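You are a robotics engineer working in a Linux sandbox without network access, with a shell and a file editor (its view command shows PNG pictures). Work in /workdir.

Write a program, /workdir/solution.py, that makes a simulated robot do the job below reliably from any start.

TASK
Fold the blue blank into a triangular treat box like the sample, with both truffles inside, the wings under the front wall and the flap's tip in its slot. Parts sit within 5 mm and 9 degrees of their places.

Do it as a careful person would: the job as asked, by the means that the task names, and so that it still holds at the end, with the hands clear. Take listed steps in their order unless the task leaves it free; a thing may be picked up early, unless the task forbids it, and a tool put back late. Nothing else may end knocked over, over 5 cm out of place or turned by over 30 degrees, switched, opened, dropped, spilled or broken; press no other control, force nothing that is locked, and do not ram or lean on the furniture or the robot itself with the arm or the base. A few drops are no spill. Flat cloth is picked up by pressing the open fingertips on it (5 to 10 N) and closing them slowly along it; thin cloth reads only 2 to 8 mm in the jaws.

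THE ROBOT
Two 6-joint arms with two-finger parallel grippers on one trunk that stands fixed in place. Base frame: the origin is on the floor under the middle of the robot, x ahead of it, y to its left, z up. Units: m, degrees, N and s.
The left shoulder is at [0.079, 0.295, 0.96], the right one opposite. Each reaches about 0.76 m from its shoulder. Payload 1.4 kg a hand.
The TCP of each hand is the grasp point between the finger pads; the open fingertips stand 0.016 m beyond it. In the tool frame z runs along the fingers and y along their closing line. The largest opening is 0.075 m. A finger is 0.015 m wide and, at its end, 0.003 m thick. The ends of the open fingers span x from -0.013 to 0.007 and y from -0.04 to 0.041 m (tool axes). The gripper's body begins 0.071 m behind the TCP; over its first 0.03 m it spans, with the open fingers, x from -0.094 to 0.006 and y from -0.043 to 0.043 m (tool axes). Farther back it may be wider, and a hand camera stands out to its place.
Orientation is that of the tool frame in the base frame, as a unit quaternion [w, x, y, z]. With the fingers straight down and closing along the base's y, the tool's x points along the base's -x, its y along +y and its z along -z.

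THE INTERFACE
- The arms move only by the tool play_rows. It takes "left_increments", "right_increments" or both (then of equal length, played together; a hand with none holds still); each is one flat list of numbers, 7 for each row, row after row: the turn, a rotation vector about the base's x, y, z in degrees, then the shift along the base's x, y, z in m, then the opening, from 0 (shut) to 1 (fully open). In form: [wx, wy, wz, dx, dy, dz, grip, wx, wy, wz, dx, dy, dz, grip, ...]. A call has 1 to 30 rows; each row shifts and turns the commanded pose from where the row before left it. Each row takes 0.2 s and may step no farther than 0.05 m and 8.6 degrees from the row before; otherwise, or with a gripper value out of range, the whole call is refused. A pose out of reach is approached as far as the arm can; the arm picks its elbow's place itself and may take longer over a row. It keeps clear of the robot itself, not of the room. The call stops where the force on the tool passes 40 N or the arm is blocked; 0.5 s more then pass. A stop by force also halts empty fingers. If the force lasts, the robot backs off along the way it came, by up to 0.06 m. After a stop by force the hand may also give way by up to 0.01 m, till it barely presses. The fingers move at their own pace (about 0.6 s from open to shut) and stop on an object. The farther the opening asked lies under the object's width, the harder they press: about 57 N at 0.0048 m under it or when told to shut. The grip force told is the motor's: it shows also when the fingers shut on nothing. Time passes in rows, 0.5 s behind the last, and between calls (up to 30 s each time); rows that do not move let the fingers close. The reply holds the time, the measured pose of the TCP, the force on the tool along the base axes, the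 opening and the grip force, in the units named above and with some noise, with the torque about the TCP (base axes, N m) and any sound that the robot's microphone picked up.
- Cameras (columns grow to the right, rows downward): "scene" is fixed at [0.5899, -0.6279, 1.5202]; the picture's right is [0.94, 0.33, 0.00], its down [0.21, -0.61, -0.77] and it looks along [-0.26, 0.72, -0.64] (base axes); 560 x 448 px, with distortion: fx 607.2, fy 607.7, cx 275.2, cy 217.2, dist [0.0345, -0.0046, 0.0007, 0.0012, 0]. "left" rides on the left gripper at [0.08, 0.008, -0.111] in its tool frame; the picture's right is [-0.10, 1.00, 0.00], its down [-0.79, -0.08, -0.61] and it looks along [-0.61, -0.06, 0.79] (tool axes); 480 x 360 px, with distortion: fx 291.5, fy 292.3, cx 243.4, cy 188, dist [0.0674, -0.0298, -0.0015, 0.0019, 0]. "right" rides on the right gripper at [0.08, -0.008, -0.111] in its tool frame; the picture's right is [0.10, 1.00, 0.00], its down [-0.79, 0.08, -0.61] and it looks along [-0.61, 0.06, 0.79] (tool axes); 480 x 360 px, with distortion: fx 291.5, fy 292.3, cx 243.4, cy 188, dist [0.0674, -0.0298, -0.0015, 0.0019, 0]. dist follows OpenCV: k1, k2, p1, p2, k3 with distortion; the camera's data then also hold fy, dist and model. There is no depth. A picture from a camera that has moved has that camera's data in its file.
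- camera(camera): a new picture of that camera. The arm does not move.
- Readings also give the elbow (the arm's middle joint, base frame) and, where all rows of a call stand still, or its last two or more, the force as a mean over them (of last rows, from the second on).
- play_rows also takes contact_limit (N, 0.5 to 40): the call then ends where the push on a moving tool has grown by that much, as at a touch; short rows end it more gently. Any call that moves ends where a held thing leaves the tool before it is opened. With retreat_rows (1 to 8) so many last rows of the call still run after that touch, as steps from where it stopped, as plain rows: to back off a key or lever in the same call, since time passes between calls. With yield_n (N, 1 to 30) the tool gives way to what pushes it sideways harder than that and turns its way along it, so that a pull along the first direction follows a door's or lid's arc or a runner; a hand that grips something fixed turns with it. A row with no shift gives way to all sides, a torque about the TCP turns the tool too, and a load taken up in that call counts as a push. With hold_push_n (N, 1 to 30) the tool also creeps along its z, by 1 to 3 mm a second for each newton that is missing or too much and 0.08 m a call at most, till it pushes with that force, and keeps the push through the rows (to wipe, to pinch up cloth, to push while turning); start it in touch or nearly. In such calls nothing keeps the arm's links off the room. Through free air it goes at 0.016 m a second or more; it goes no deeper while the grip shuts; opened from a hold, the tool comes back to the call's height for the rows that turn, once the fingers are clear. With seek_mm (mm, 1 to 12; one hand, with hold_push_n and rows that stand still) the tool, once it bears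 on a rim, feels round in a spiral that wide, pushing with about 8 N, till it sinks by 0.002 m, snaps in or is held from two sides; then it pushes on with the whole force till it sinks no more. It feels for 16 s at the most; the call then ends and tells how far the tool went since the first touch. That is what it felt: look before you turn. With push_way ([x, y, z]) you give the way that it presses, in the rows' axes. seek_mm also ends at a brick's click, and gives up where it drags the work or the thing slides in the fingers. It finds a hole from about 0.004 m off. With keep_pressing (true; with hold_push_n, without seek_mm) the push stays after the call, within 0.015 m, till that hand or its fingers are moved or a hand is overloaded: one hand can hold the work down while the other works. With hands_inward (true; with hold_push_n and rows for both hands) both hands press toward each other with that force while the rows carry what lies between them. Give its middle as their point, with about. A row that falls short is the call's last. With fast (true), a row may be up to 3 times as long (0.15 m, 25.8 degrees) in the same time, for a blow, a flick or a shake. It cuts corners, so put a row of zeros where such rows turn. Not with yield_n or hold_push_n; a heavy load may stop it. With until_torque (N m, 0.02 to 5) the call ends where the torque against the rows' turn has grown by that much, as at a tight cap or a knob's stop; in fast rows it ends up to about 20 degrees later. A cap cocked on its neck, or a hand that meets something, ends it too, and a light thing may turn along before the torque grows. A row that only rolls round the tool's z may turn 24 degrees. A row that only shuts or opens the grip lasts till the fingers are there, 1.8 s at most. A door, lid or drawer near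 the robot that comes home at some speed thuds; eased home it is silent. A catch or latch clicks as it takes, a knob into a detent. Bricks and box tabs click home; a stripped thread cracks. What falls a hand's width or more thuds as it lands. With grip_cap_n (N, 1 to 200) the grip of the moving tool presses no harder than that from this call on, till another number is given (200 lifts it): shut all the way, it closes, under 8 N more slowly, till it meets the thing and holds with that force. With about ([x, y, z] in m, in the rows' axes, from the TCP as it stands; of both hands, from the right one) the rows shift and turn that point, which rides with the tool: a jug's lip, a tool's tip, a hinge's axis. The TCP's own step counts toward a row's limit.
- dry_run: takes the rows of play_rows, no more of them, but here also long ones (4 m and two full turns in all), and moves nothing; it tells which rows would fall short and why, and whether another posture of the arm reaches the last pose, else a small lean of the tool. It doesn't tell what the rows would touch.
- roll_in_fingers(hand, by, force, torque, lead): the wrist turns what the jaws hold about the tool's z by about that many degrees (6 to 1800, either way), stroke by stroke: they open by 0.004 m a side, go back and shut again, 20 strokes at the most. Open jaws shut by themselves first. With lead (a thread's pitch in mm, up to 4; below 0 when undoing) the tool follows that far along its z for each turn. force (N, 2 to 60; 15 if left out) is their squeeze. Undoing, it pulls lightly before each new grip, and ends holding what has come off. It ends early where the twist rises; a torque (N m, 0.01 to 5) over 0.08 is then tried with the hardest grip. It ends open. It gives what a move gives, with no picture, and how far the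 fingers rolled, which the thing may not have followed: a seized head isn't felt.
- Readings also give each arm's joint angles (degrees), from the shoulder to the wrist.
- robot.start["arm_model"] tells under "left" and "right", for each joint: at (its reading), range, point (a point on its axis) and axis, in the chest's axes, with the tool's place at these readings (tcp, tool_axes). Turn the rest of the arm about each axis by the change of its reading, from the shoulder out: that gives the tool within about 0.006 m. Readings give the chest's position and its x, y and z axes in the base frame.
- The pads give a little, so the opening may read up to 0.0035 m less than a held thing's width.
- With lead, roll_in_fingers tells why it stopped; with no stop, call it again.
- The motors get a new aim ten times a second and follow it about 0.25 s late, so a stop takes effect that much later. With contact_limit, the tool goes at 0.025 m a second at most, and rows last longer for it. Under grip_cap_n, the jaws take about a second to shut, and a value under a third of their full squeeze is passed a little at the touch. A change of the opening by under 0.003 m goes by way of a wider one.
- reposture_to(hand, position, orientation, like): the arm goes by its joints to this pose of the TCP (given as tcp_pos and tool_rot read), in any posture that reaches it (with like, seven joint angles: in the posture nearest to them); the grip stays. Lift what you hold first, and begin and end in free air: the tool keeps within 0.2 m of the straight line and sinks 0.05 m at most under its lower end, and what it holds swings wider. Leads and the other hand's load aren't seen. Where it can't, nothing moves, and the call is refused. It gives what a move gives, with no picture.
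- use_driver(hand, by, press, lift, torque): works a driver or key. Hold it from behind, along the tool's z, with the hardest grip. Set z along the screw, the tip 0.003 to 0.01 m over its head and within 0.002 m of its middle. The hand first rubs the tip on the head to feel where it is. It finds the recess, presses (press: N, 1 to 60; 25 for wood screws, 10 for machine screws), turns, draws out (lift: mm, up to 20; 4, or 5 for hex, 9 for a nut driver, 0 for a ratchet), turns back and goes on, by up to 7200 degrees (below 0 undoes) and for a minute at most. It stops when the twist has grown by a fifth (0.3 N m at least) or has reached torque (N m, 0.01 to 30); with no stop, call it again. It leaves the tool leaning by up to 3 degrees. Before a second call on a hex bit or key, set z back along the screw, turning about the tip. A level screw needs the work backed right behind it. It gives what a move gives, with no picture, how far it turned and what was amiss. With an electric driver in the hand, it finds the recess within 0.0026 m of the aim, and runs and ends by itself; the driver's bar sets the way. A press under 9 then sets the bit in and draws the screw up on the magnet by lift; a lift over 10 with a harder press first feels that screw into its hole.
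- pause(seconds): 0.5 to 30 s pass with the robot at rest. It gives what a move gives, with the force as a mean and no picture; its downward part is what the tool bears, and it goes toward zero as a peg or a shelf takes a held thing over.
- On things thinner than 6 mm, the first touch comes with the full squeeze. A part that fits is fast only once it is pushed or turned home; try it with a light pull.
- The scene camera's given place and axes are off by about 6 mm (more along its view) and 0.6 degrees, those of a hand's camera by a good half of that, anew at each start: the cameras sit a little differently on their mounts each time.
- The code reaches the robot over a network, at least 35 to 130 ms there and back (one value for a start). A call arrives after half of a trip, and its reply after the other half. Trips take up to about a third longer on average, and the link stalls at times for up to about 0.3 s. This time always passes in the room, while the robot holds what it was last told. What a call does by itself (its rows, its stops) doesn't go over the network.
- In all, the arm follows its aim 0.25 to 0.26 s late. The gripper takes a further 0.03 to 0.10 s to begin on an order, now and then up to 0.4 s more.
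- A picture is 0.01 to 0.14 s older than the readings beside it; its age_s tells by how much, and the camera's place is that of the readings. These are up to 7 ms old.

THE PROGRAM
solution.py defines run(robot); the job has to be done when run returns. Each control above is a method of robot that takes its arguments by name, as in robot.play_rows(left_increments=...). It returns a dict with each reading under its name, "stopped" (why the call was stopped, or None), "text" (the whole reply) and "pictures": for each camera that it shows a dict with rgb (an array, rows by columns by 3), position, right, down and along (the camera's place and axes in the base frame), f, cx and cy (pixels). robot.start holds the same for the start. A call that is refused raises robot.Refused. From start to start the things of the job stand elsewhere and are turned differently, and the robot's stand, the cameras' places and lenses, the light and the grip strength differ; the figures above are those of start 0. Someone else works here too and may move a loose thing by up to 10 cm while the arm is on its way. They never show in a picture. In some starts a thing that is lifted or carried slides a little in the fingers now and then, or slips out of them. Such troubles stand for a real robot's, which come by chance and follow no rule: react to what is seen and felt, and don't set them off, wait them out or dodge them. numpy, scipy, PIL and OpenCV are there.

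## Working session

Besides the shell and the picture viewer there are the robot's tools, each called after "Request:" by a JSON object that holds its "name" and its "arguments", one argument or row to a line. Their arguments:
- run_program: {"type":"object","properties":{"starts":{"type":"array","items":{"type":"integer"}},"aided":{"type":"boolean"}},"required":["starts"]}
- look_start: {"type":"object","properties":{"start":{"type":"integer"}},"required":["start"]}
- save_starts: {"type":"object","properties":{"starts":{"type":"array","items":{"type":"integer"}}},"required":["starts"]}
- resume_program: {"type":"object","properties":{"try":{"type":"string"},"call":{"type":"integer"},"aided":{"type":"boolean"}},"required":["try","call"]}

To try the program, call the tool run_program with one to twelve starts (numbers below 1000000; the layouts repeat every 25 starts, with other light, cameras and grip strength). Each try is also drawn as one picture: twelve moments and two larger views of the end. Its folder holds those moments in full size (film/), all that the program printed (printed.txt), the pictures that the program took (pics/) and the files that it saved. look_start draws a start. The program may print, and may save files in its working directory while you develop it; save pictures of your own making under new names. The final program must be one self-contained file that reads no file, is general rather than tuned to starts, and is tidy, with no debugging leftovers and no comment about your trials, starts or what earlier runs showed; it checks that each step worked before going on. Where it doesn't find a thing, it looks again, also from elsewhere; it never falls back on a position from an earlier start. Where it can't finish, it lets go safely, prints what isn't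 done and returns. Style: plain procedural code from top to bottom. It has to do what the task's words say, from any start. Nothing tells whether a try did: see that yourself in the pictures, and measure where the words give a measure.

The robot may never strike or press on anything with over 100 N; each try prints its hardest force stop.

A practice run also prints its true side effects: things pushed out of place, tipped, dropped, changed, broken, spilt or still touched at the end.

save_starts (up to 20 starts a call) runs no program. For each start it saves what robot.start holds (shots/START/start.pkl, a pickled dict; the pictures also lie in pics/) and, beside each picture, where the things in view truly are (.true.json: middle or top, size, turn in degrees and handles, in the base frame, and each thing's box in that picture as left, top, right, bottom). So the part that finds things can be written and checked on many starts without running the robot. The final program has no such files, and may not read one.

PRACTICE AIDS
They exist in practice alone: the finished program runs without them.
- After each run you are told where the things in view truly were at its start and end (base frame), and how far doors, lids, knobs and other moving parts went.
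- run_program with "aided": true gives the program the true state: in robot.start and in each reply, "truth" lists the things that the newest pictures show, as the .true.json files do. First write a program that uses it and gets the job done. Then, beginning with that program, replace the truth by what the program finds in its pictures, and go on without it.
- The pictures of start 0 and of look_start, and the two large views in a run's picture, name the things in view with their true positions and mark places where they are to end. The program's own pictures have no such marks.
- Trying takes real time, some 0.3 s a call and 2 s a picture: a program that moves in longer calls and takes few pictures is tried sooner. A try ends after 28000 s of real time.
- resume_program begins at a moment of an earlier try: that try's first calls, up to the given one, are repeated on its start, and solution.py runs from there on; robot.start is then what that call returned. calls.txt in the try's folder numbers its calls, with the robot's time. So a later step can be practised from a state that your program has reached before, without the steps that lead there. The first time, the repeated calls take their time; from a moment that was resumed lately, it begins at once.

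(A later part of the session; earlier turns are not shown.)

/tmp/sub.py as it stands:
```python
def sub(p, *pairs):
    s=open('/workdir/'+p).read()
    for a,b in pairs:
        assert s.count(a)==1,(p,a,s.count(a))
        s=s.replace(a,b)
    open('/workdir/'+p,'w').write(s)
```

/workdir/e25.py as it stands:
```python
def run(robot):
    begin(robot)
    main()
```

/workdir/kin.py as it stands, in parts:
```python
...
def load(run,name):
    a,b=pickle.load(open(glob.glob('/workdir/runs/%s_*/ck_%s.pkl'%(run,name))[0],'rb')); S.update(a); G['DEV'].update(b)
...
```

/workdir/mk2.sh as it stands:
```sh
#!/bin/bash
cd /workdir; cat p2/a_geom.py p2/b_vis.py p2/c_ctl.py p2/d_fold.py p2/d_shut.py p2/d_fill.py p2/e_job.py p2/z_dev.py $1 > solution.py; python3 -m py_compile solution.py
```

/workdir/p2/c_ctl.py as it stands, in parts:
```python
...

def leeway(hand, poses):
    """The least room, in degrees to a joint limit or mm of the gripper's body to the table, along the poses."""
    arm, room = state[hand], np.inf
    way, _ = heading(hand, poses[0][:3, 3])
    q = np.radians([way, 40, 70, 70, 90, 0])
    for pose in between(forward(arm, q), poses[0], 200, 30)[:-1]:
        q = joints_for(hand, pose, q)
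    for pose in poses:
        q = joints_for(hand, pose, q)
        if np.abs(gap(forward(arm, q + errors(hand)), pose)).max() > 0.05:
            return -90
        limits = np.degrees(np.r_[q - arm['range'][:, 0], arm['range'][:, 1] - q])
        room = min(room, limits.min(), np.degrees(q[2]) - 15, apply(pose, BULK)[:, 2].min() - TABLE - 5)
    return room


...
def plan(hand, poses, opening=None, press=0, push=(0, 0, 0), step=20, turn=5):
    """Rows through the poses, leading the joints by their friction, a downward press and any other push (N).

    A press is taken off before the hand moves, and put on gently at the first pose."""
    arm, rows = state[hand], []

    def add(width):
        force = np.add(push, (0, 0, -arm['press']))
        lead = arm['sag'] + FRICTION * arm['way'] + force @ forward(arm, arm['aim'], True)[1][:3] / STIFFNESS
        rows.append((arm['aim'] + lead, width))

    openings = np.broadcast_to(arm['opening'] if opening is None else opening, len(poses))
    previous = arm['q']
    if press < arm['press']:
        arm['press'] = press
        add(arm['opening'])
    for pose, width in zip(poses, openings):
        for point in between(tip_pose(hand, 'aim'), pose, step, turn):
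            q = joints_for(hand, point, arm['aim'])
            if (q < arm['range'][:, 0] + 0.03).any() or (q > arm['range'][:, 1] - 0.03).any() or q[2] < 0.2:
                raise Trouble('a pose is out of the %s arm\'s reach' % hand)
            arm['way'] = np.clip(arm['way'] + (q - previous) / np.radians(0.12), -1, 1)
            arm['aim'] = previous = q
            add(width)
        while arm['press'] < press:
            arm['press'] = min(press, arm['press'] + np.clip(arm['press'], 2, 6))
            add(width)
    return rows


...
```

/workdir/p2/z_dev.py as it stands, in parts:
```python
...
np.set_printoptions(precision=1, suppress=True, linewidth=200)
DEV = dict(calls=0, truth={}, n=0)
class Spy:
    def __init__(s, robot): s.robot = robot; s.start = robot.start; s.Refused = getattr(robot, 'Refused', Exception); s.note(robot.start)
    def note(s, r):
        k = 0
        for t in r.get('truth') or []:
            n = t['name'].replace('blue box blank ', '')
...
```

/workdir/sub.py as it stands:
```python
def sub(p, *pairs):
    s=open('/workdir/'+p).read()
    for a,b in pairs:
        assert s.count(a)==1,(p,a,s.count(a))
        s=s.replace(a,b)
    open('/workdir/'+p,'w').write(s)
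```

Request:
{"name": "run_program", "arguments": {
  "starts": [0,2,5,6],
  "aided": true
}}

```text
start 0: the program ran to its end; ended at 1412 s after 732 calls; force stops 0; side effects: none; picture: runs/072_start0/film.png
truly, at the start (base frame, m): blue box blank middle [0.469, 0.188, 0.751], turned 14.0 degrees; gold truffle middle [0.432, 0.002, 0.764], turned -72.0 degrees; gold truffle middle [0.45, -0.053, 0.764], turned -72.0 degrees; blue box blank left end middle [0.402, 0.172, 0.751], turned to 0.0 degrees (shut 90.0, open 0.0); blue box blank left wing middle [0.396, 0.143, 0.751], turned to 0.0 degrees (shut 90.0, open 0.0); ruler middle [0.42, -0.43, 0.751], turned -10.0 degrees; blue box blank back middle [0.451, 0.257, 0.751], turned to 0.0 degrees (shut 120.0, open 0.0); blue box blank flap middle [0.438, 0.309, 0.751], turned to 0.0 degrees (shut 120.0, open 0.0); blue box blank tip middle [0.431, 0.339, 0.751], turned to 0.0 degrees (shut 90.0, open 0.0); blue box blank front middle [0.486, 0.121, 0.751], turned to 0.0 degrees (shut 120.0, open 0.0); blue box blank right end middle [0.536, 0.206, 0.751], turned to 0.0 degrees (shut 90.0, open 0.0); blue box blank right wing middle [0.555, 0.183, 0.751], turned to 0.0 degrees (shut 90.0, open 0.0); truffle dish middle [0.441, -0.025, 0.754], turned -72.0 degrees; kitchen scale tare button middle [0.604, -0.465, 0.769], slid to -0.0 (shut 0.0, open 0.002); base of the mint box middle [0.673, 0.243, 0.774], turned to -0.0 degrees (shut 0.0, open 19.0); right side of the mint box middle [0.677, 0.208, 0.766], turned to 0.0 degrees (shut 0.0, open 19.0)
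truly, at the end (base frame, m): blue box blank middle [0.368, 0.187, 0.751], turned 62.0 degrees; gold truffle middle [0.432, 0.002, 0.764], turned -72.0 degrees; gold truffle middle [0.45, -0.053, 0.764], turned -72.0 degrees; ruler middle [0.42, -0.43, 0.751], turned -10.0 degrees; finished sample box middle [0.482, 0.538, 0.782], turned -120.0 degrees; blue box blank right end middle [0.4, 0.248, 0.753], turned to 5.3 degrees (shut 90.0, open 0.0); blue box blank right wing middle [0.429, 0.247, 0.754], turned to 0.8 degrees (shut 90.0, open 0.0); blue box blank flap middle [0.258, 0.244, 0.751], turned to 0.0 degrees (shut 120.0, open 0.0); blue box blank tip middle [0.23, 0.259, 0.751], turned to 0.0 degrees (shut 90.0, open 0.0); blue box blank back middle [0.305, 0.22, 0.751], turned to 0.3 degrees (shut 120.0, open 0.0); kitchen scale tare button middle [0.604, -0.465, 0.769], slid to -0.0 (shut 0.0, open 0.002); blue box blank front middle [0.429, 0.155, 0.751], turned to 0.7 degrees (shut 120.0, open 0.0); long blue card offcut middle [0.611, 0.521, 0.75], its own corners [[0.585, 0.573, 0.75], [0.61, 0.482, 0.75], [0.636, 0.506, 0.75], [0.636, 0.506, 0.75]], 100% lying open; blue box blank left end middle [0.335, 0.126, 0.753], turned to 6.9 degrees (shut 90.0, open 0.0); blue box blank left wing middle [0.353, 0.102, 0.755], turned to 0.6 degrees (shut 90.0, open 0.0); kitchen scale middle [0.69, -0.41, 0.759], turned -90.0 degrees
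truly, parts that move: blue box blank left end turns from 90 (shut) to 0 (open) degrees: 0 at the start, 0 to 21.6 on the way, 6.9 at the end; blue box blank left wing turns from 90 (shut) to 0 (open) degrees: 0 at the start, 0 to 0.9 on the way, 0.6 at the end; blue box blank back turns from 120 (shut) to 0 (open) degrees: 0 at the start, 0 to 0.9 on the way, 0.3 at the end; blue box blank flap turns from 120 (shut) to 0 (open) degrees: 0 at the start, 0 to 0 on the way, 0 at the end; blue box blank tip turns from 90 (shut) to 0 (open) degrees: 0 at the start, 0 to 0.1 on the way, 0 at the end; blue box blank front turns from 120 (shut) to 0 (open) degrees: 0 at the start, 0 to 1.3 on the way, 0.7 at the end; blue box blank right end turns from 90 (shut) to 0 (open) degrees: 0 at the start, 0 to 20.9 on the way, 5.3 at the end; blue box blank right wing turns from 90 (shut) to 0 (open) degrees: 0 at the start, 0 to 1.5 on the way, 0.8 at the end
   STOP 297 stopped in row 5 (left hand): the held thing left the tool; the comman 0.0481 0.8
   STOP 415 stopped in row 5 (left hand): the held thing left the tool; the comman 0.0487 2.3

start 2: the program ran to its end; ended at 1165 s after 643 calls; force stops 0; side effects: none; picture: runs/072_start2/film.png
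truly, at the start (base frame, m): blue box blank middle [0.497, 0.161, 0.751], turned -24.0 degrees; gold truffle middle [0.423, -0.058, 0.764], turned -75.0 degrees; gold truffle middle [0.436, -0.099, 0.764], turned -81.0 degrees; ruler middle [0.42, -0.48, 0.751], turned -10.0 degrees; finished sample box middle [0.509, 0.51, 0.782], turned -70.0 degrees; kitchen scale tare button middle [0.604, -0.515, 0.769], slid to -0.0 (shut 0.0, open 0.002); blue box blank left end middle [0.434, 0.189, 0.751], turned to 0.0 degrees (shut 90.0, open 0.0); blue box blank left wing middle [0.411, 0.171, 0.751], turned to 0.0 degrees (shut 90.0, open 0.0); blue box blank tip middle [0.561, 0.303, 0.751], turned to 0.0 degrees (shut 90.0, open 0.0); blue box blank flap middle [0.548, 0.274, 0.751], turned to 0.0 degrees (shut 120.0, open 0.0); long blue card offcut middle [0.611, 0.471, 0.75], its own corners [[0.585, 0.523, 0.75], [0.61, 0.433, 0.75], [0.636, 0.456, 0.75], [0.636, 0.456, 0.75]], 100% lying open; blue box blank back middle [0.526, 0.226, 0.751], turned to 0.0 degrees (shut 120.0, open 0.0)
truly, at the end (base frame, m): blue box blank middle [0.486, 0.178, 0.751], turned 53.0 degrees; gold truffle middle [0.423, -0.058, 0.764], turned -75.0 degrees; gold truffle middle [0.436, -0.099, 0.764], turned -81.0 degrees; ruler middle [0.42, -0.48, 0.751], turned -10.0 degrees; blue box blank tip middle [0.361, 0.271, 0.751], turned to -0.0 degrees (shut 90.0, open 0.0); blue box blank flap middle [0.386, 0.252, 0.751], turned to 0.0 degrees (shut 120.0, open 0.0); blue box blank back middle [0.429, 0.221, 0.751], turned to 0.3 degrees (shut 120.0, open 0.0); blue box blank right end middle [0.527, 0.234, 0.752], turned to 4.9 degrees (shut 90.0, open 0.0); kitchen scale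 tare button middle [0.604, -0.515, 0.769], slid to -0.0 (shut 0.0, open 0.002); blue box blank right wing middle [0.556, 0.228, 0.754], turned to 1.0 degrees (shut 90.0, open 0.0); blue box blank left end middle [0.445, 0.123, 0.753], turned to 7.6 degrees (shut 90.0, open 0.0); blue box blank left wing middle [0.458, 0.097, 0.755], turned to 1.1 degrees (shut 90.0, open 0.0); blue box blank front middle [0.542, 0.137, 0.751], turned to 0.6 degrees (shut 120.0, open 0.0); truffle dish middle [0.432, -0.071, 0.754], turned -81.0 degrees; kitchen scale middle [0.69, -0.46, 0.759], turned -90.0 degrees; back base flap of the blue box middle [0.699, 0.294, 0.754], turned to -0.1 degrees (shut 90.0, open 0.0)
truly, parts that move: kitchen scale tare button slides from 0 (shut) to 2 (open) mm: -0 at the start, -0 to -0 on the way, -0 at the end; blue box blank left end turns from 90 (shut) to 0 (open) degrees: 0 at the start, 0 to 21.8 on the way, 7.6 at the end; blue box blank left wing turns from 90 (shut) to 0 (open) degrees: 0 at the start, 0 to 1.4 on the way, 1.1 at the end; blue box blank tip turns from 90 (shut) to 0 (open) degrees: 0 at the start, 0 to 0 on the way, -0 at the end; blue box blank flap turns from 120 (shut) to 0 (open) degrees: 0 at the start, 0 to 0.1 on the way, 0 at the end; blue box blank back turns from 120 (shut) to 0 (open) degrees: 0 at the start, 0 to 1.2 on the way, 0.3 at the end; blue box blank front turns from 120 (shut) to 0 (open) degrees: 0 at the start, 0 to 1.3 on the way, 0.6 at the end; blue box blank right end turns from 90 (shut) to 0 (open) degrees: 0 at the start, 0 to 20.4 on the way, 4.9 at the end
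   STOP 589 stopped in row 2 (left hand): the held thing left the tool; the comman 0.052 0.0

start 5: the program ran to its end; ended at 1383 s after 740 calls; force stops 1, the hardest at 40 N; side effects: none; picture: runs/072_start5/film.png
truly, at the start (base frame, m): blue box blank middle [0.482, 0.144, 0.751], turned 26.0 degrees; gold truffle middle [0.488, -0.099, 0.764], turned -72.0 degrees; gold truffle middle [0.505, -0.145, 0.764], turned 37.0 degrees; blue box blank left end middle [0.42, 0.114, 0.751], turned to 0.0 degrees (shut 90.0, open 0.0); blue box blank left wing middle [0.42, 0.084, 0.751], turned to 0.0 degrees (shut 90.0, open 0.0); blue box blank flap middle [0.427, 0.255, 0.751], turned to 0.0 degrees (shut 120.0, open 0.0); blue box blank back middle [0.451, 0.208, 0.751], turned to 0.0 degrees (shut 120.0, open 0.0); blue box blank tip middle [0.414, 0.283, 0.751], turned to 0.0 degrees (shut 90.0, open 0.0); ruler middle [0.47, -0.53, 0.751], turned -10.0 degrees; blue box blank front middle [0.513, 0.082, 0.751], turned to 0.0 degrees (shut 120.0, open 0.0); blue box blank right end middle [0.544, 0.175, 0.751], turned to 0.0 degrees (shut 90.0, open 0.0); blue box blank right wing middle [0.568, 0.157, 0.751], turned to 0.0 degrees (shut 90.0, open 0.0); truffle dish middle [0.497, -0.127, 0.754], turned -72.0 degrees; finished sample box middle [0.533, 0.46, 0.782], turned -71.0 degrees
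truly, at the end (base frame, m): blue box blank middle [0.396, 0.201, 0.751], turned 77.0 degrees; gold truffle middle [0.488, -0.099, 0.764], turned -72.0 degrees; gold truffle middle [0.505, -0.145, 0.764], turned 37.0 degrees; blue box blank right end middle [0.412, 0.268, 0.752], turned to 4.0 degrees (shut 90.0, open 0.0); blue box blank right wing middle [0.441, 0.275, 0.753], turned to 1.3 degrees (shut 90.0, open 0.0); finished sample box middle [0.533, 0.46, 0.782], turned -71.0 degrees; ruler middle [0.47, -0.53, 0.751], turned -10.0 degrees; blue box blank back middle [0.327, 0.217, 0.751], turned to 0.3 degrees (shut 120.0, open 0.0); blue box blank flap middle [0.275, 0.229, 0.751], turned to -0.0 degrees (shut 120.0, open 0.0); blue box blank tip middle [0.245, 0.237, 0.751], turned to -0.0 degrees (shut 90.0, open 0.0); blue box blank front middle [0.463, 0.185, 0.751], turned to 0.6 degrees (shut 120.0, open 0.0); blue box blank left end middle [0.38, 0.133, 0.752], turned to 5.2 degrees (shut 90.0, open 0.0); blue box blank left wing middle [0.403, 0.115, 0.754], turned to 1.2 degrees (shut 90.0, open 0.0); long blue card offcut middle [0.661, 0.421, 0.75], its own corners [[0.635, 0.473, 0.75], [0.66, 0.382, 0.75], [0.686, 0.406, 0.75], [0.686, 0.406, 0.75]], 100% lying open; truffle dish middle [0.497, -0.127, 0.754], turned -72.0 degrees; kitchen scale tare button middle [0.654, -0.565, 0.769], slid to -0.0 (shut 0.0, open 0.002)
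truly, parts that move: blue box blank left end turns from 90 (shut) to 0 (open) degrees: 0 at the start, 0 to 19.7 on the way, 5.2 at the end; blue box blank left wing turns from 90 (shut) to 0 (open) degrees: 0 at the start, 0 to 2.7 on the way, 1.2 at the end; blue box blank flap turns from 120 (shut) to 0 (open) degrees: 0 at the start, 0 to 0 on the way, -0 at the end; blue box blank back turns from 120 (shut) to 0 (open) degrees: 0 at the start, 0 to 1.2 on the way, 0.3 at the end; blue box blank tip turns from 90 (shut) to 0 (open) degrees: 0 at the start, 0 to 0 on the way, -0 at the end; blue box blank front turns from 120 (shut) to 0 (open) degrees: 0 at the start, 0 to 1.3 on the way, 0.6 at the end; blue box blank right end turns from 90 (shut) to 0 (open) degrees: 0 at the start, 0 to 18.7 on the way, 4 at the end; blue box blank right wing turns from 90 (shut) to 0 (open) degrees: 0 at the start, 0 to 1.4 on the way, 1.3 at the end
   STOP 144 stopped in row 2 (left hand): the held thing left the tool; the comman 0.0497 0.0
   STOP 497 stopped in row 2 (left hand): the force on the tool passed its limit a 0.0508 6.6
the arm was stopped in row 2 (left hand): the force on the tool passed its limit at 40 N (the readings are from after the stop); the commanded pose is now the measured one
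   STOP 550 stopped in row 2 (left hand): the held thing left the tool; the comman 0.0493 0.0

start 6: the program crashed; ended at 327 s after 180 calls; force stops 3, the hardest at 40 N; side effects: none; picture: runs/072_start6/film.png
truly, at the start (base frame, m): blue box blank middle [0.539, 0.097, 0.751], turned -16.0 degrees; gold truffle middle [0.489, -0.094, 0.764], turned -87.0 degrees; gold truffle middle [0.492, -0.152, 0.764], turned -87.0 degrees; blue box blank left wing middle [0.452, 0.094, 0.751], turned to 0.0 degrees (shut 90.0, open 0.0); blue box blank left end middle [0.472, 0.116, 0.751], turned to 0.0 degrees (shut 90.0, open 0.0); truffle dish middle [0.49, -0.123, 0.754], turned -87.0 degrees; blue box blank back middle [0.558, 0.166, 0.751], turned to 0.0 degrees (shut 120.0, open 0.0); blue box blank flap middle [0.572, 0.217, 0.751], turned to 0.0 degrees (shut 120.0, open 0.0); blue box blank front middle [0.52, 0.031, 0.751], turned to 0.0 degrees (shut 120.0, open 0.0); blue box blank tip middle [0.58, 0.247, 0.751], turned to 0.0 degrees (shut 90.0, open 0.0); blue box blank right end middle [0.606, 0.079, 0.751], turned to 0.0 degrees (shut 90.0, open 0.0); blue box blank right wing middle [0.611, 0.05, 0.751], turned to 0.0 degrees (shut 90.0, open 0.0); finished sample box middle [0.562, 0.46, 0.782], turned -88.0 degrees; ruler middle [0.47, -0.53, 0.751], turned -10.0 degrees; base of the mint box middle [0.723, 0.143, 0.774], turned to -0.0 degrees (shut 0.0, open 19.0); front of the mint box middle [0.746, 0.121, 0.78], turned to -0.0 degrees (shut 0.0, open 19.0)
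truly, at the end (base frame, m): blue box blank middle [0.53, 0.084, 0.751], turned 57.0 degrees; gold truffle middle [0.492, -0.152, 0.764], turned -87.0 degrees; blue box blank right end middle [0.567, 0.142, 0.751], turned to 0.6 degrees (shut 90.0, open 0.0); blue box blank right wing middle [0.596, 0.139, 0.751], turned to -0.0 degrees (shut 90.0, open 0.0); blue box blank back middle [0.47, 0.122, 0.751], turned to 0.4 degrees (shut 120.0, open 0.0); blue box blank front middle [0.588, 0.046, 0.751], turned to 1.1 degrees (shut 120.0, open 0.0); blue box blank flap middle [0.425, 0.151, 0.752], turned to 0.8 degrees (shut 120.0, open 0.0); blue box blank left end middle [0.492, 0.026, 0.752], turned to 2.2 degrees (shut 90.0, open 0.0); blue box blank tip middle [0.399, 0.168, 0.752], turned to 0.0 degrees (shut 90.0, open 0.0); blue box blank left wing middle [0.507, 0.0, 0.752], turned to 1.1 degrees (shut 90.0, open 0.0); base of the mint box middle [0.723, 0.143, 0.774], turned to -0.0 degrees (shut 0.0, open 19.0); front of the mint box middle [0.746, 0.121, 0.78], turned to -0.0 degrees (shut 0.0, open 19.0); right back gusset of the mint box middle [0.743, 0.098, 0.75], turned to -0.1 degrees (shut 0.0, open 90.0); right front gusset of the mint box middle [0.747, 0.095, 0.767], turned to 0.0 degrees (shut 0.0, open -90.0); left side of the mint box middle [0.756, 0.156, 0.766], turned to 0.0 degrees (shut 0.0, open 19.0); taped front base flap of the blue box middle [0.749, 0.211, 0.77], turned to 0.1 degrees (shut 90.0, open 0.0)
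truly, parts that move: blue box blank left wing turns from 90 (shut) to 0 (open) degrees: 0 at the start, 0 to 1.1 on the way, 1.1 at the end; blue box blank left end turns from 90 (shut) to 0 (open) degrees: 0 at the start, 0 to 17.2 on the way, 2.2 at the end; blue box blank back turns from 120 (shut) to 0 (open) degrees: 0 at the start, 0 to 0.8 on the way, 0.4 at the end; blue box blank flap turns from 120 (shut) to 0 (open) degrees: 0 at the start, 0 to 1.1 on the way, 0.8 at the end; blue box blank front turns from 120 (shut) to 0 (open) degrees: 0 at the start, 0 to 1.2 on the way, 1.1 at the end; blue box blank tip turns from 90 (shut) to 0 (open) degrees: 0 at the start, 0 to 0 on the way, 0 at the end; blue box blank right end turns from 90 (shut) to 0 (open) degrees: 0 at the start, 0 to 1.8 on the way, 0.6 at the end; blue box blank right wing turns from 90 (shut) to 0 (open) degrees: 0 at the start, 0 to 0 on the way, -0 at the end
it at 40 N (the readings are from after the stop); the commanded pose is now the measured one
a pose is out of the left arm's reach
a pose is out of the left arm's reach
a pose is out of the left arm's reach
a pose is out of the left arm's reach
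   STOP 179 stopped in row 3 (left hand): the force on the tool passed its limit a 0.0642 0.0
the arm was stopped in row 3 (left hand): the force on the tool passed its limit at 40 N (the readings are from after the stop); the commanded pose is now the measured one
Traceback (most recent call last):
  File "solution.py", line 1720, in run
    trial(ENDS[n % 2], c(3, 8, 8), c(-2.5, 0, 2.5), c(-0.4, 0.1, 0.6), c(3, 5), c(6, 10, 15), c(15, 20), c(0, -1.5))
    ~~~~~^^^^^^^^^^^^^^^^^^^^^^^^^^^^^^^^^^^^^^^^^^^^^^^^^^^^^^^^^^^^^^^^^^^^^^^^^^^^^^^^^^^^^^^^^^^^^^^^^^^^^^^^^^^
  File "solution.py", line 1678, in trial
    settle('left')
    ~~~~~~^^^^^^^^
  File "solution.py", line 539, in settle
    play({hand: [(np.where(way, arm['aim'], arm['q']) + lead, arm['opening'])]})
    ~~~~^^^^^^^^^^^^^^^^^^^^^^^^^^^^^^^^^^^^^^^^^^^^^^^^^^^^^^^^^^^^^^^^^^^^^^^^
  File "solution.py", line 480, in play
    raise (Slipped if 'held thing' in stop else Trouble)('the arm was ' + stop)
<run_path>.Trouble: the arm was stopped in row 3 (left hand): the force on the tool passed its limit at 40 N (the readings are from after the stop); the commanded pose is now the measured one

During handling of the above exception, another exception occurred:

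Traceback (most recent call last):
  File "solution.py", line 1722, in run
    print(t); draw_back(); may_have_moved(30, 15); survey()
              ~~~~~~~~~^^
  File "solution.py", line 1398, in draw_back
    back_off(hand, 50)
    ~~~~~~~~^^^^^^^^^^
  File "solution.py", line 791, in back_off
    move(hand, *[eased(hand, pose @ shift(z=-d)) for d in (distance / 2, distance)], still=1)
    ~~~~^^^^^^^^^^^^^^^^^^^^^^^^^^^^^^^^^^^^^^^^^^^^^^^^^^^^^^^^^^^^^^^^^^^^^^^^^^^^^^^^^^^^^
  File "solution.py", line 514, in move
    play({hand: plan(hand, list(poses), **how)}, still, cap)
                ~~~~^^^^^^^^^^^^^^^^^^^^^^^^^^
  File "solution.py", line 503, in plan
    raise Trouble('a pose is out of the %s arm\'s reach' % hand)
<run_path>.Trouble: a pose is out of the left arm's reach
```

```bash
cd /workdir; cut -c1-150 runs/072_start6/printed.txt | head -20; cat > tri.py <<'E'
import pickle,glob,sys,numpy as np
np.set_printoptions(precision=2,suppress=True,linewidth=200)
R=[]
for f in sorted(glob.glob('runs/%s*/trials.pkl'%sys.argv[1])):
    a=np.array(pickle.load(open(f,'rb')),float); ok=(a[:,15]>2.5)&(a[:,14]>50.5)
    print(f,len(a),ok.mean(),''.join('X' if o else '.' for o in ok), 'angle',a[::8,16].round(1))
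    R.append(np.c_[a,ok])
R=np.vstack(R); names='left tilt dy bias cap1 cap2 press out k lean uneven Fz w1 f1 w2 f2 ang'.split()
for sel,tag in ((R[:,16]<2.5,'flat'),(R[:,16]>=2.5,'raised')):
    r=R[sel]; print(tag,len(r),r[:,-1].mean())
    for i in range(8): print('  ',names[i],' '.join('%g:%.2f(%d)'%(v,r[r[:,i]==v,-1].mean(),(r[:,i]==v).sum()) for v in np.unique(r[:,i])))
    for i in (9,11,12,13):
        q=np.percentile(r[:,i],[0,25,50,75,100]); print('  ',names[i],' '.join('%.1f..%.1f:%.2f'%(a,b,r[(r[:,i]>=a)&(r[:,i]<=b),-1].mean()) for a,b in zip(q,q[1:])))
E
python tri.py 072
```

```text
   STOP 19 stopped in row 23 (left hand): the force on the tool passed its limit  0.0399 0.1
the arm was stopped in row 23 (left hand): the force on the tool passed its limit at 40 N (the readings are from after the stop); the commanded pose i
   STOP 45 stopped in row 4 (left hand): the force on the tool passed its limit a 0.0642 0.2
the arm was stopped in row 4 (left hand): the force on the tool passed its limit at 40 N (the readings are from after the stop); the commanded pose is
a pose is out of the left arm's reach
a pose is out of the left arm's reach
a pose is out of the left arm's reach
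a pose is out of the left arm's reach
   STOP 179 stopped in row 3 (left hand): the force on the tool passed its limit a 0.0642 0.0
the arm was stopped in row 3 (left hand): the force on the tool passed its limit at 40 N (the readings are from after the stop); the commanded pose is
Traceback (most recent call last):
  File "solution.py", line 1720, in run
    trial(ENDS[n % 2], c(3, 8, 8), c(-2.5, 0, 2.5), c(-0.4, 0.1, 0.6), c(3, 5), c(6, 10, 15), c(15, 20), c(0, -1.5))
    ~~~~~^^^^^^^^^^^^^^^^^^^^^^^^^^^^^^^^^^^^^^^^^^^^^^^^^^^^^^^^^^^^^^^^^^^^^^^^^^^^^^^^^^^^^^^^^^^^^^^^^^^^^^^^^^^
  File "solution.py", line 1678, in trial
    settle('left')
    ~~~~~~^^^^^^^^
  File "solution.py", line 539, in settle
    play({hand: [(np.where(way, arm['aim'], arm['q']) + lead, arm['opening'])]})
    ~~~~^^^^^^^^^^^^^^^^^^^^^^^^^^^^^^^^^^^^^^^^^^^^^^^^^^^^^^^^^^^^^^^^^^^^^^^^
runs/072_start0/trials.pkl 48 0.6875 ...X.X.XXXXXXXX.X.XX.X.XX.XXX.XXXXXX..XXXXXXX..X angle [0.4 0.4 3.2 4.2 6.5 6.1]
runs/072_start2/trials.pkl 48 0.7291666666666666 X.X..X.XX.XXXXXXXXXXX.XXXXXXX.X.XX.XX.X.X..XXXXX angle [-0.1  1.1  3.7  4.5  5.7  6.2]
runs/072_start5/trials.pkl 48 0.6041666666666666 X...X..XXXXXX.XX..X.XXXXX...XXX.X.X..XXXX.XX.XX. angle [0.3 0.5 2.1 3.5 4.3 5.4]
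runs/072_start6/trials.pkl 5 0.4 .XX.. angle [-0.4]
flat 66 0.5757575757575758
   left 0:0.53(38) 1:0.64(28)
   tilt 3:0.62(24) 8:0.55(42)
   dy -2.5:0.56(27) 0:0.70(23) 2.5:0.44(16)
   bias -0.4:0.58(24) 0.1:0.56(18) 0.6:0.58(24)
   cap1 3:0.57(30) 5:0.58(36)
   cap2 6:0.41(22) 10:0.72(25) 15:0.58(19)
   press 15:0.52(27) 20:0.62(39)
   out -1.5:0.55(33) 0:0.61(33)
   lean -3.5..-1.3:0.53 -1.3..-0.5:0.64 -0.5..-0.5:0.81 -0.5..0.5:0.68
   Fz 9.1..13.4:0.47 13.4..15.8:0.50 15.8..20.6:0.56 20.6..24.0:0.76
   w1 48.3..54.2:0.00 54.2..57.2:0.75 57.2..58.9:0.81 58.9..62.5:0.76
   f1 0.1..3.1:0.50 3.1..4.0:0.28 4.0..5.5:0.61 5.5..14.4:0.76
raised 83 0.7349397590361446
   left 0:0.64(36) 1:0.81(47)
   tilt 3:0.84(25) 8:0.69(58)
   dy -2.5:0.68(28) 0:0.72(25) 2.5:0.80(30)
   bias -0.4:0.74(27) 0.1:0.82(28) 0.6:0.64(28)
   cap1 3:0.65(46) 5:0.84(37)
   cap2 6:0.66(29) 10:0.90(29) 15:0.64(25)
   press 15:0.76(46) 20:0.70(37)
   out -1.5:0.80(49) 0:0.65(34)
   lean -2.0..-1.2:0.67 -1.2..-0.5:0.78 -0.5..-0.5:0.80 -0.5..0.2:0.77
   Fz 8.4..13.1:0.81 13.1..16.0:0.48 16.0..18.5:0.81 18.5..24.0:0.86
   w1 48.9..53.2:0.29 53.2..56.2:0.91 56.2..58.8:0.83 58.8..62.9:0.91
   f1 0.0..3.1:0.38 3.1..4.2:0.71 4.2..6.2:0.86 6.2..17.6:1.00
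```

```bash
cd /workdir
python - <<'E'
from sub import sub
sub('p2/c_ctl.py',
("""            if (q < arm['range'][:, 0] + 0.03).any() or (q > arm['range'][:, 1] - 0.03).any() or q[2] < 0.2:
                raise""","""            if joint_room(arm, q) < min(-3, joint_room(arm, arm['q']) - 1):
                arm['aim'] = arm['q']
                raise"""),
("""def leeway(hand, poses):""",'''def joint_room(arm, q):
    """Degrees to spare to the nearest joint limit or to a stretched elbow."""
    return min(np.degrees(np.r_[q - arm['range'][:, 0], arm['range'][:, 1] - q]).min() - 5, np.degrees(q[2]) - 15)


def leeway(hand, poses):'''),
("""        limits = np.degrees(np.r_[q - arm['range'][:, 0], arm['range'][:, 1] - q])
        room = min(room, limits.min(), np.degrees(q[2]) - 15, apply""","""        room = min(room, joint_room(arm, q), apply"""),
)
sub('p2/c_ctl.py',(".min() - 5, np.degrees(q[2]) - 15)",".min(), np.degrees(q[2]) - 15)"),
("joint_room(arm, q) < min(-3, joint_room(arm, arm['q']) - 1)","joint_room(arm, q) < min(1, joint_room(arm, arm['q']) - 1)"))
sub('p2/z_dev.py',
("DEV = dict(calls=0, truth={}, n=0)\n","""DEV = dict(calls=0, truth={}, n=0)
import builtins
def print(*a):
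    with open('log.txt', 'a') as f: builtins.print(*a, file=f)
    if str(a[0]).startswith(('The box', 'While')): builtins.print(*a)
"""))
E
cat > digest.sh <<'E'
#!/bin/bash
# digest.sh run : troubles and key events per start
for d in /workdir/runs/$1*; do echo "== $(basename $d)"; grep -E 'False|ERR|STOP|^[a-zA-Z]+ .*: |CHECK|!!|inside' $d/log.txt | sed -E 's/CHECKPOINT /@/; s/stopped in row/row/; s/\(left hand\): the/L/; s/\(right hand\): the/R/; s/; the comman[a-z ]*/ /; s/ j \[[^]]*\]//; s/array//g; s/ +/ /g; s/the arm was //' | cut -c1-${2:-110} | awk '/^@/{printf "%s ",$0; next} {print ""; printf "%s ",$0}'; echo; done
E
chmod +x digest.sh; sed -i 's/printed.txt/log.txt/' out.sh; ./mk2.sh e25.py; python mock2.py 0 6 4 | cut -c1-250
```

```text
# 0 << The box is shut with both truffles inside.  [472. 150. -26.] >> OK 212 lift/truffle dish:4 sweep_back/gold truffle:5 shut_walls/truffle dish:0
# 6 << The box is shut with both truffles inside.  [480.  84. -26.] >> OK 205 push_flat/truffle dish:4
# 4 << folding the ends: the right end is out of reach ['insist', 'work_on_ends', 'fold', 'choose', 'choose'] [513.  77.  40.] >> << The box is shut with both truffles inside.  [480.  90. -26.] >> OK 211 push_flat/finished sam:-1
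```

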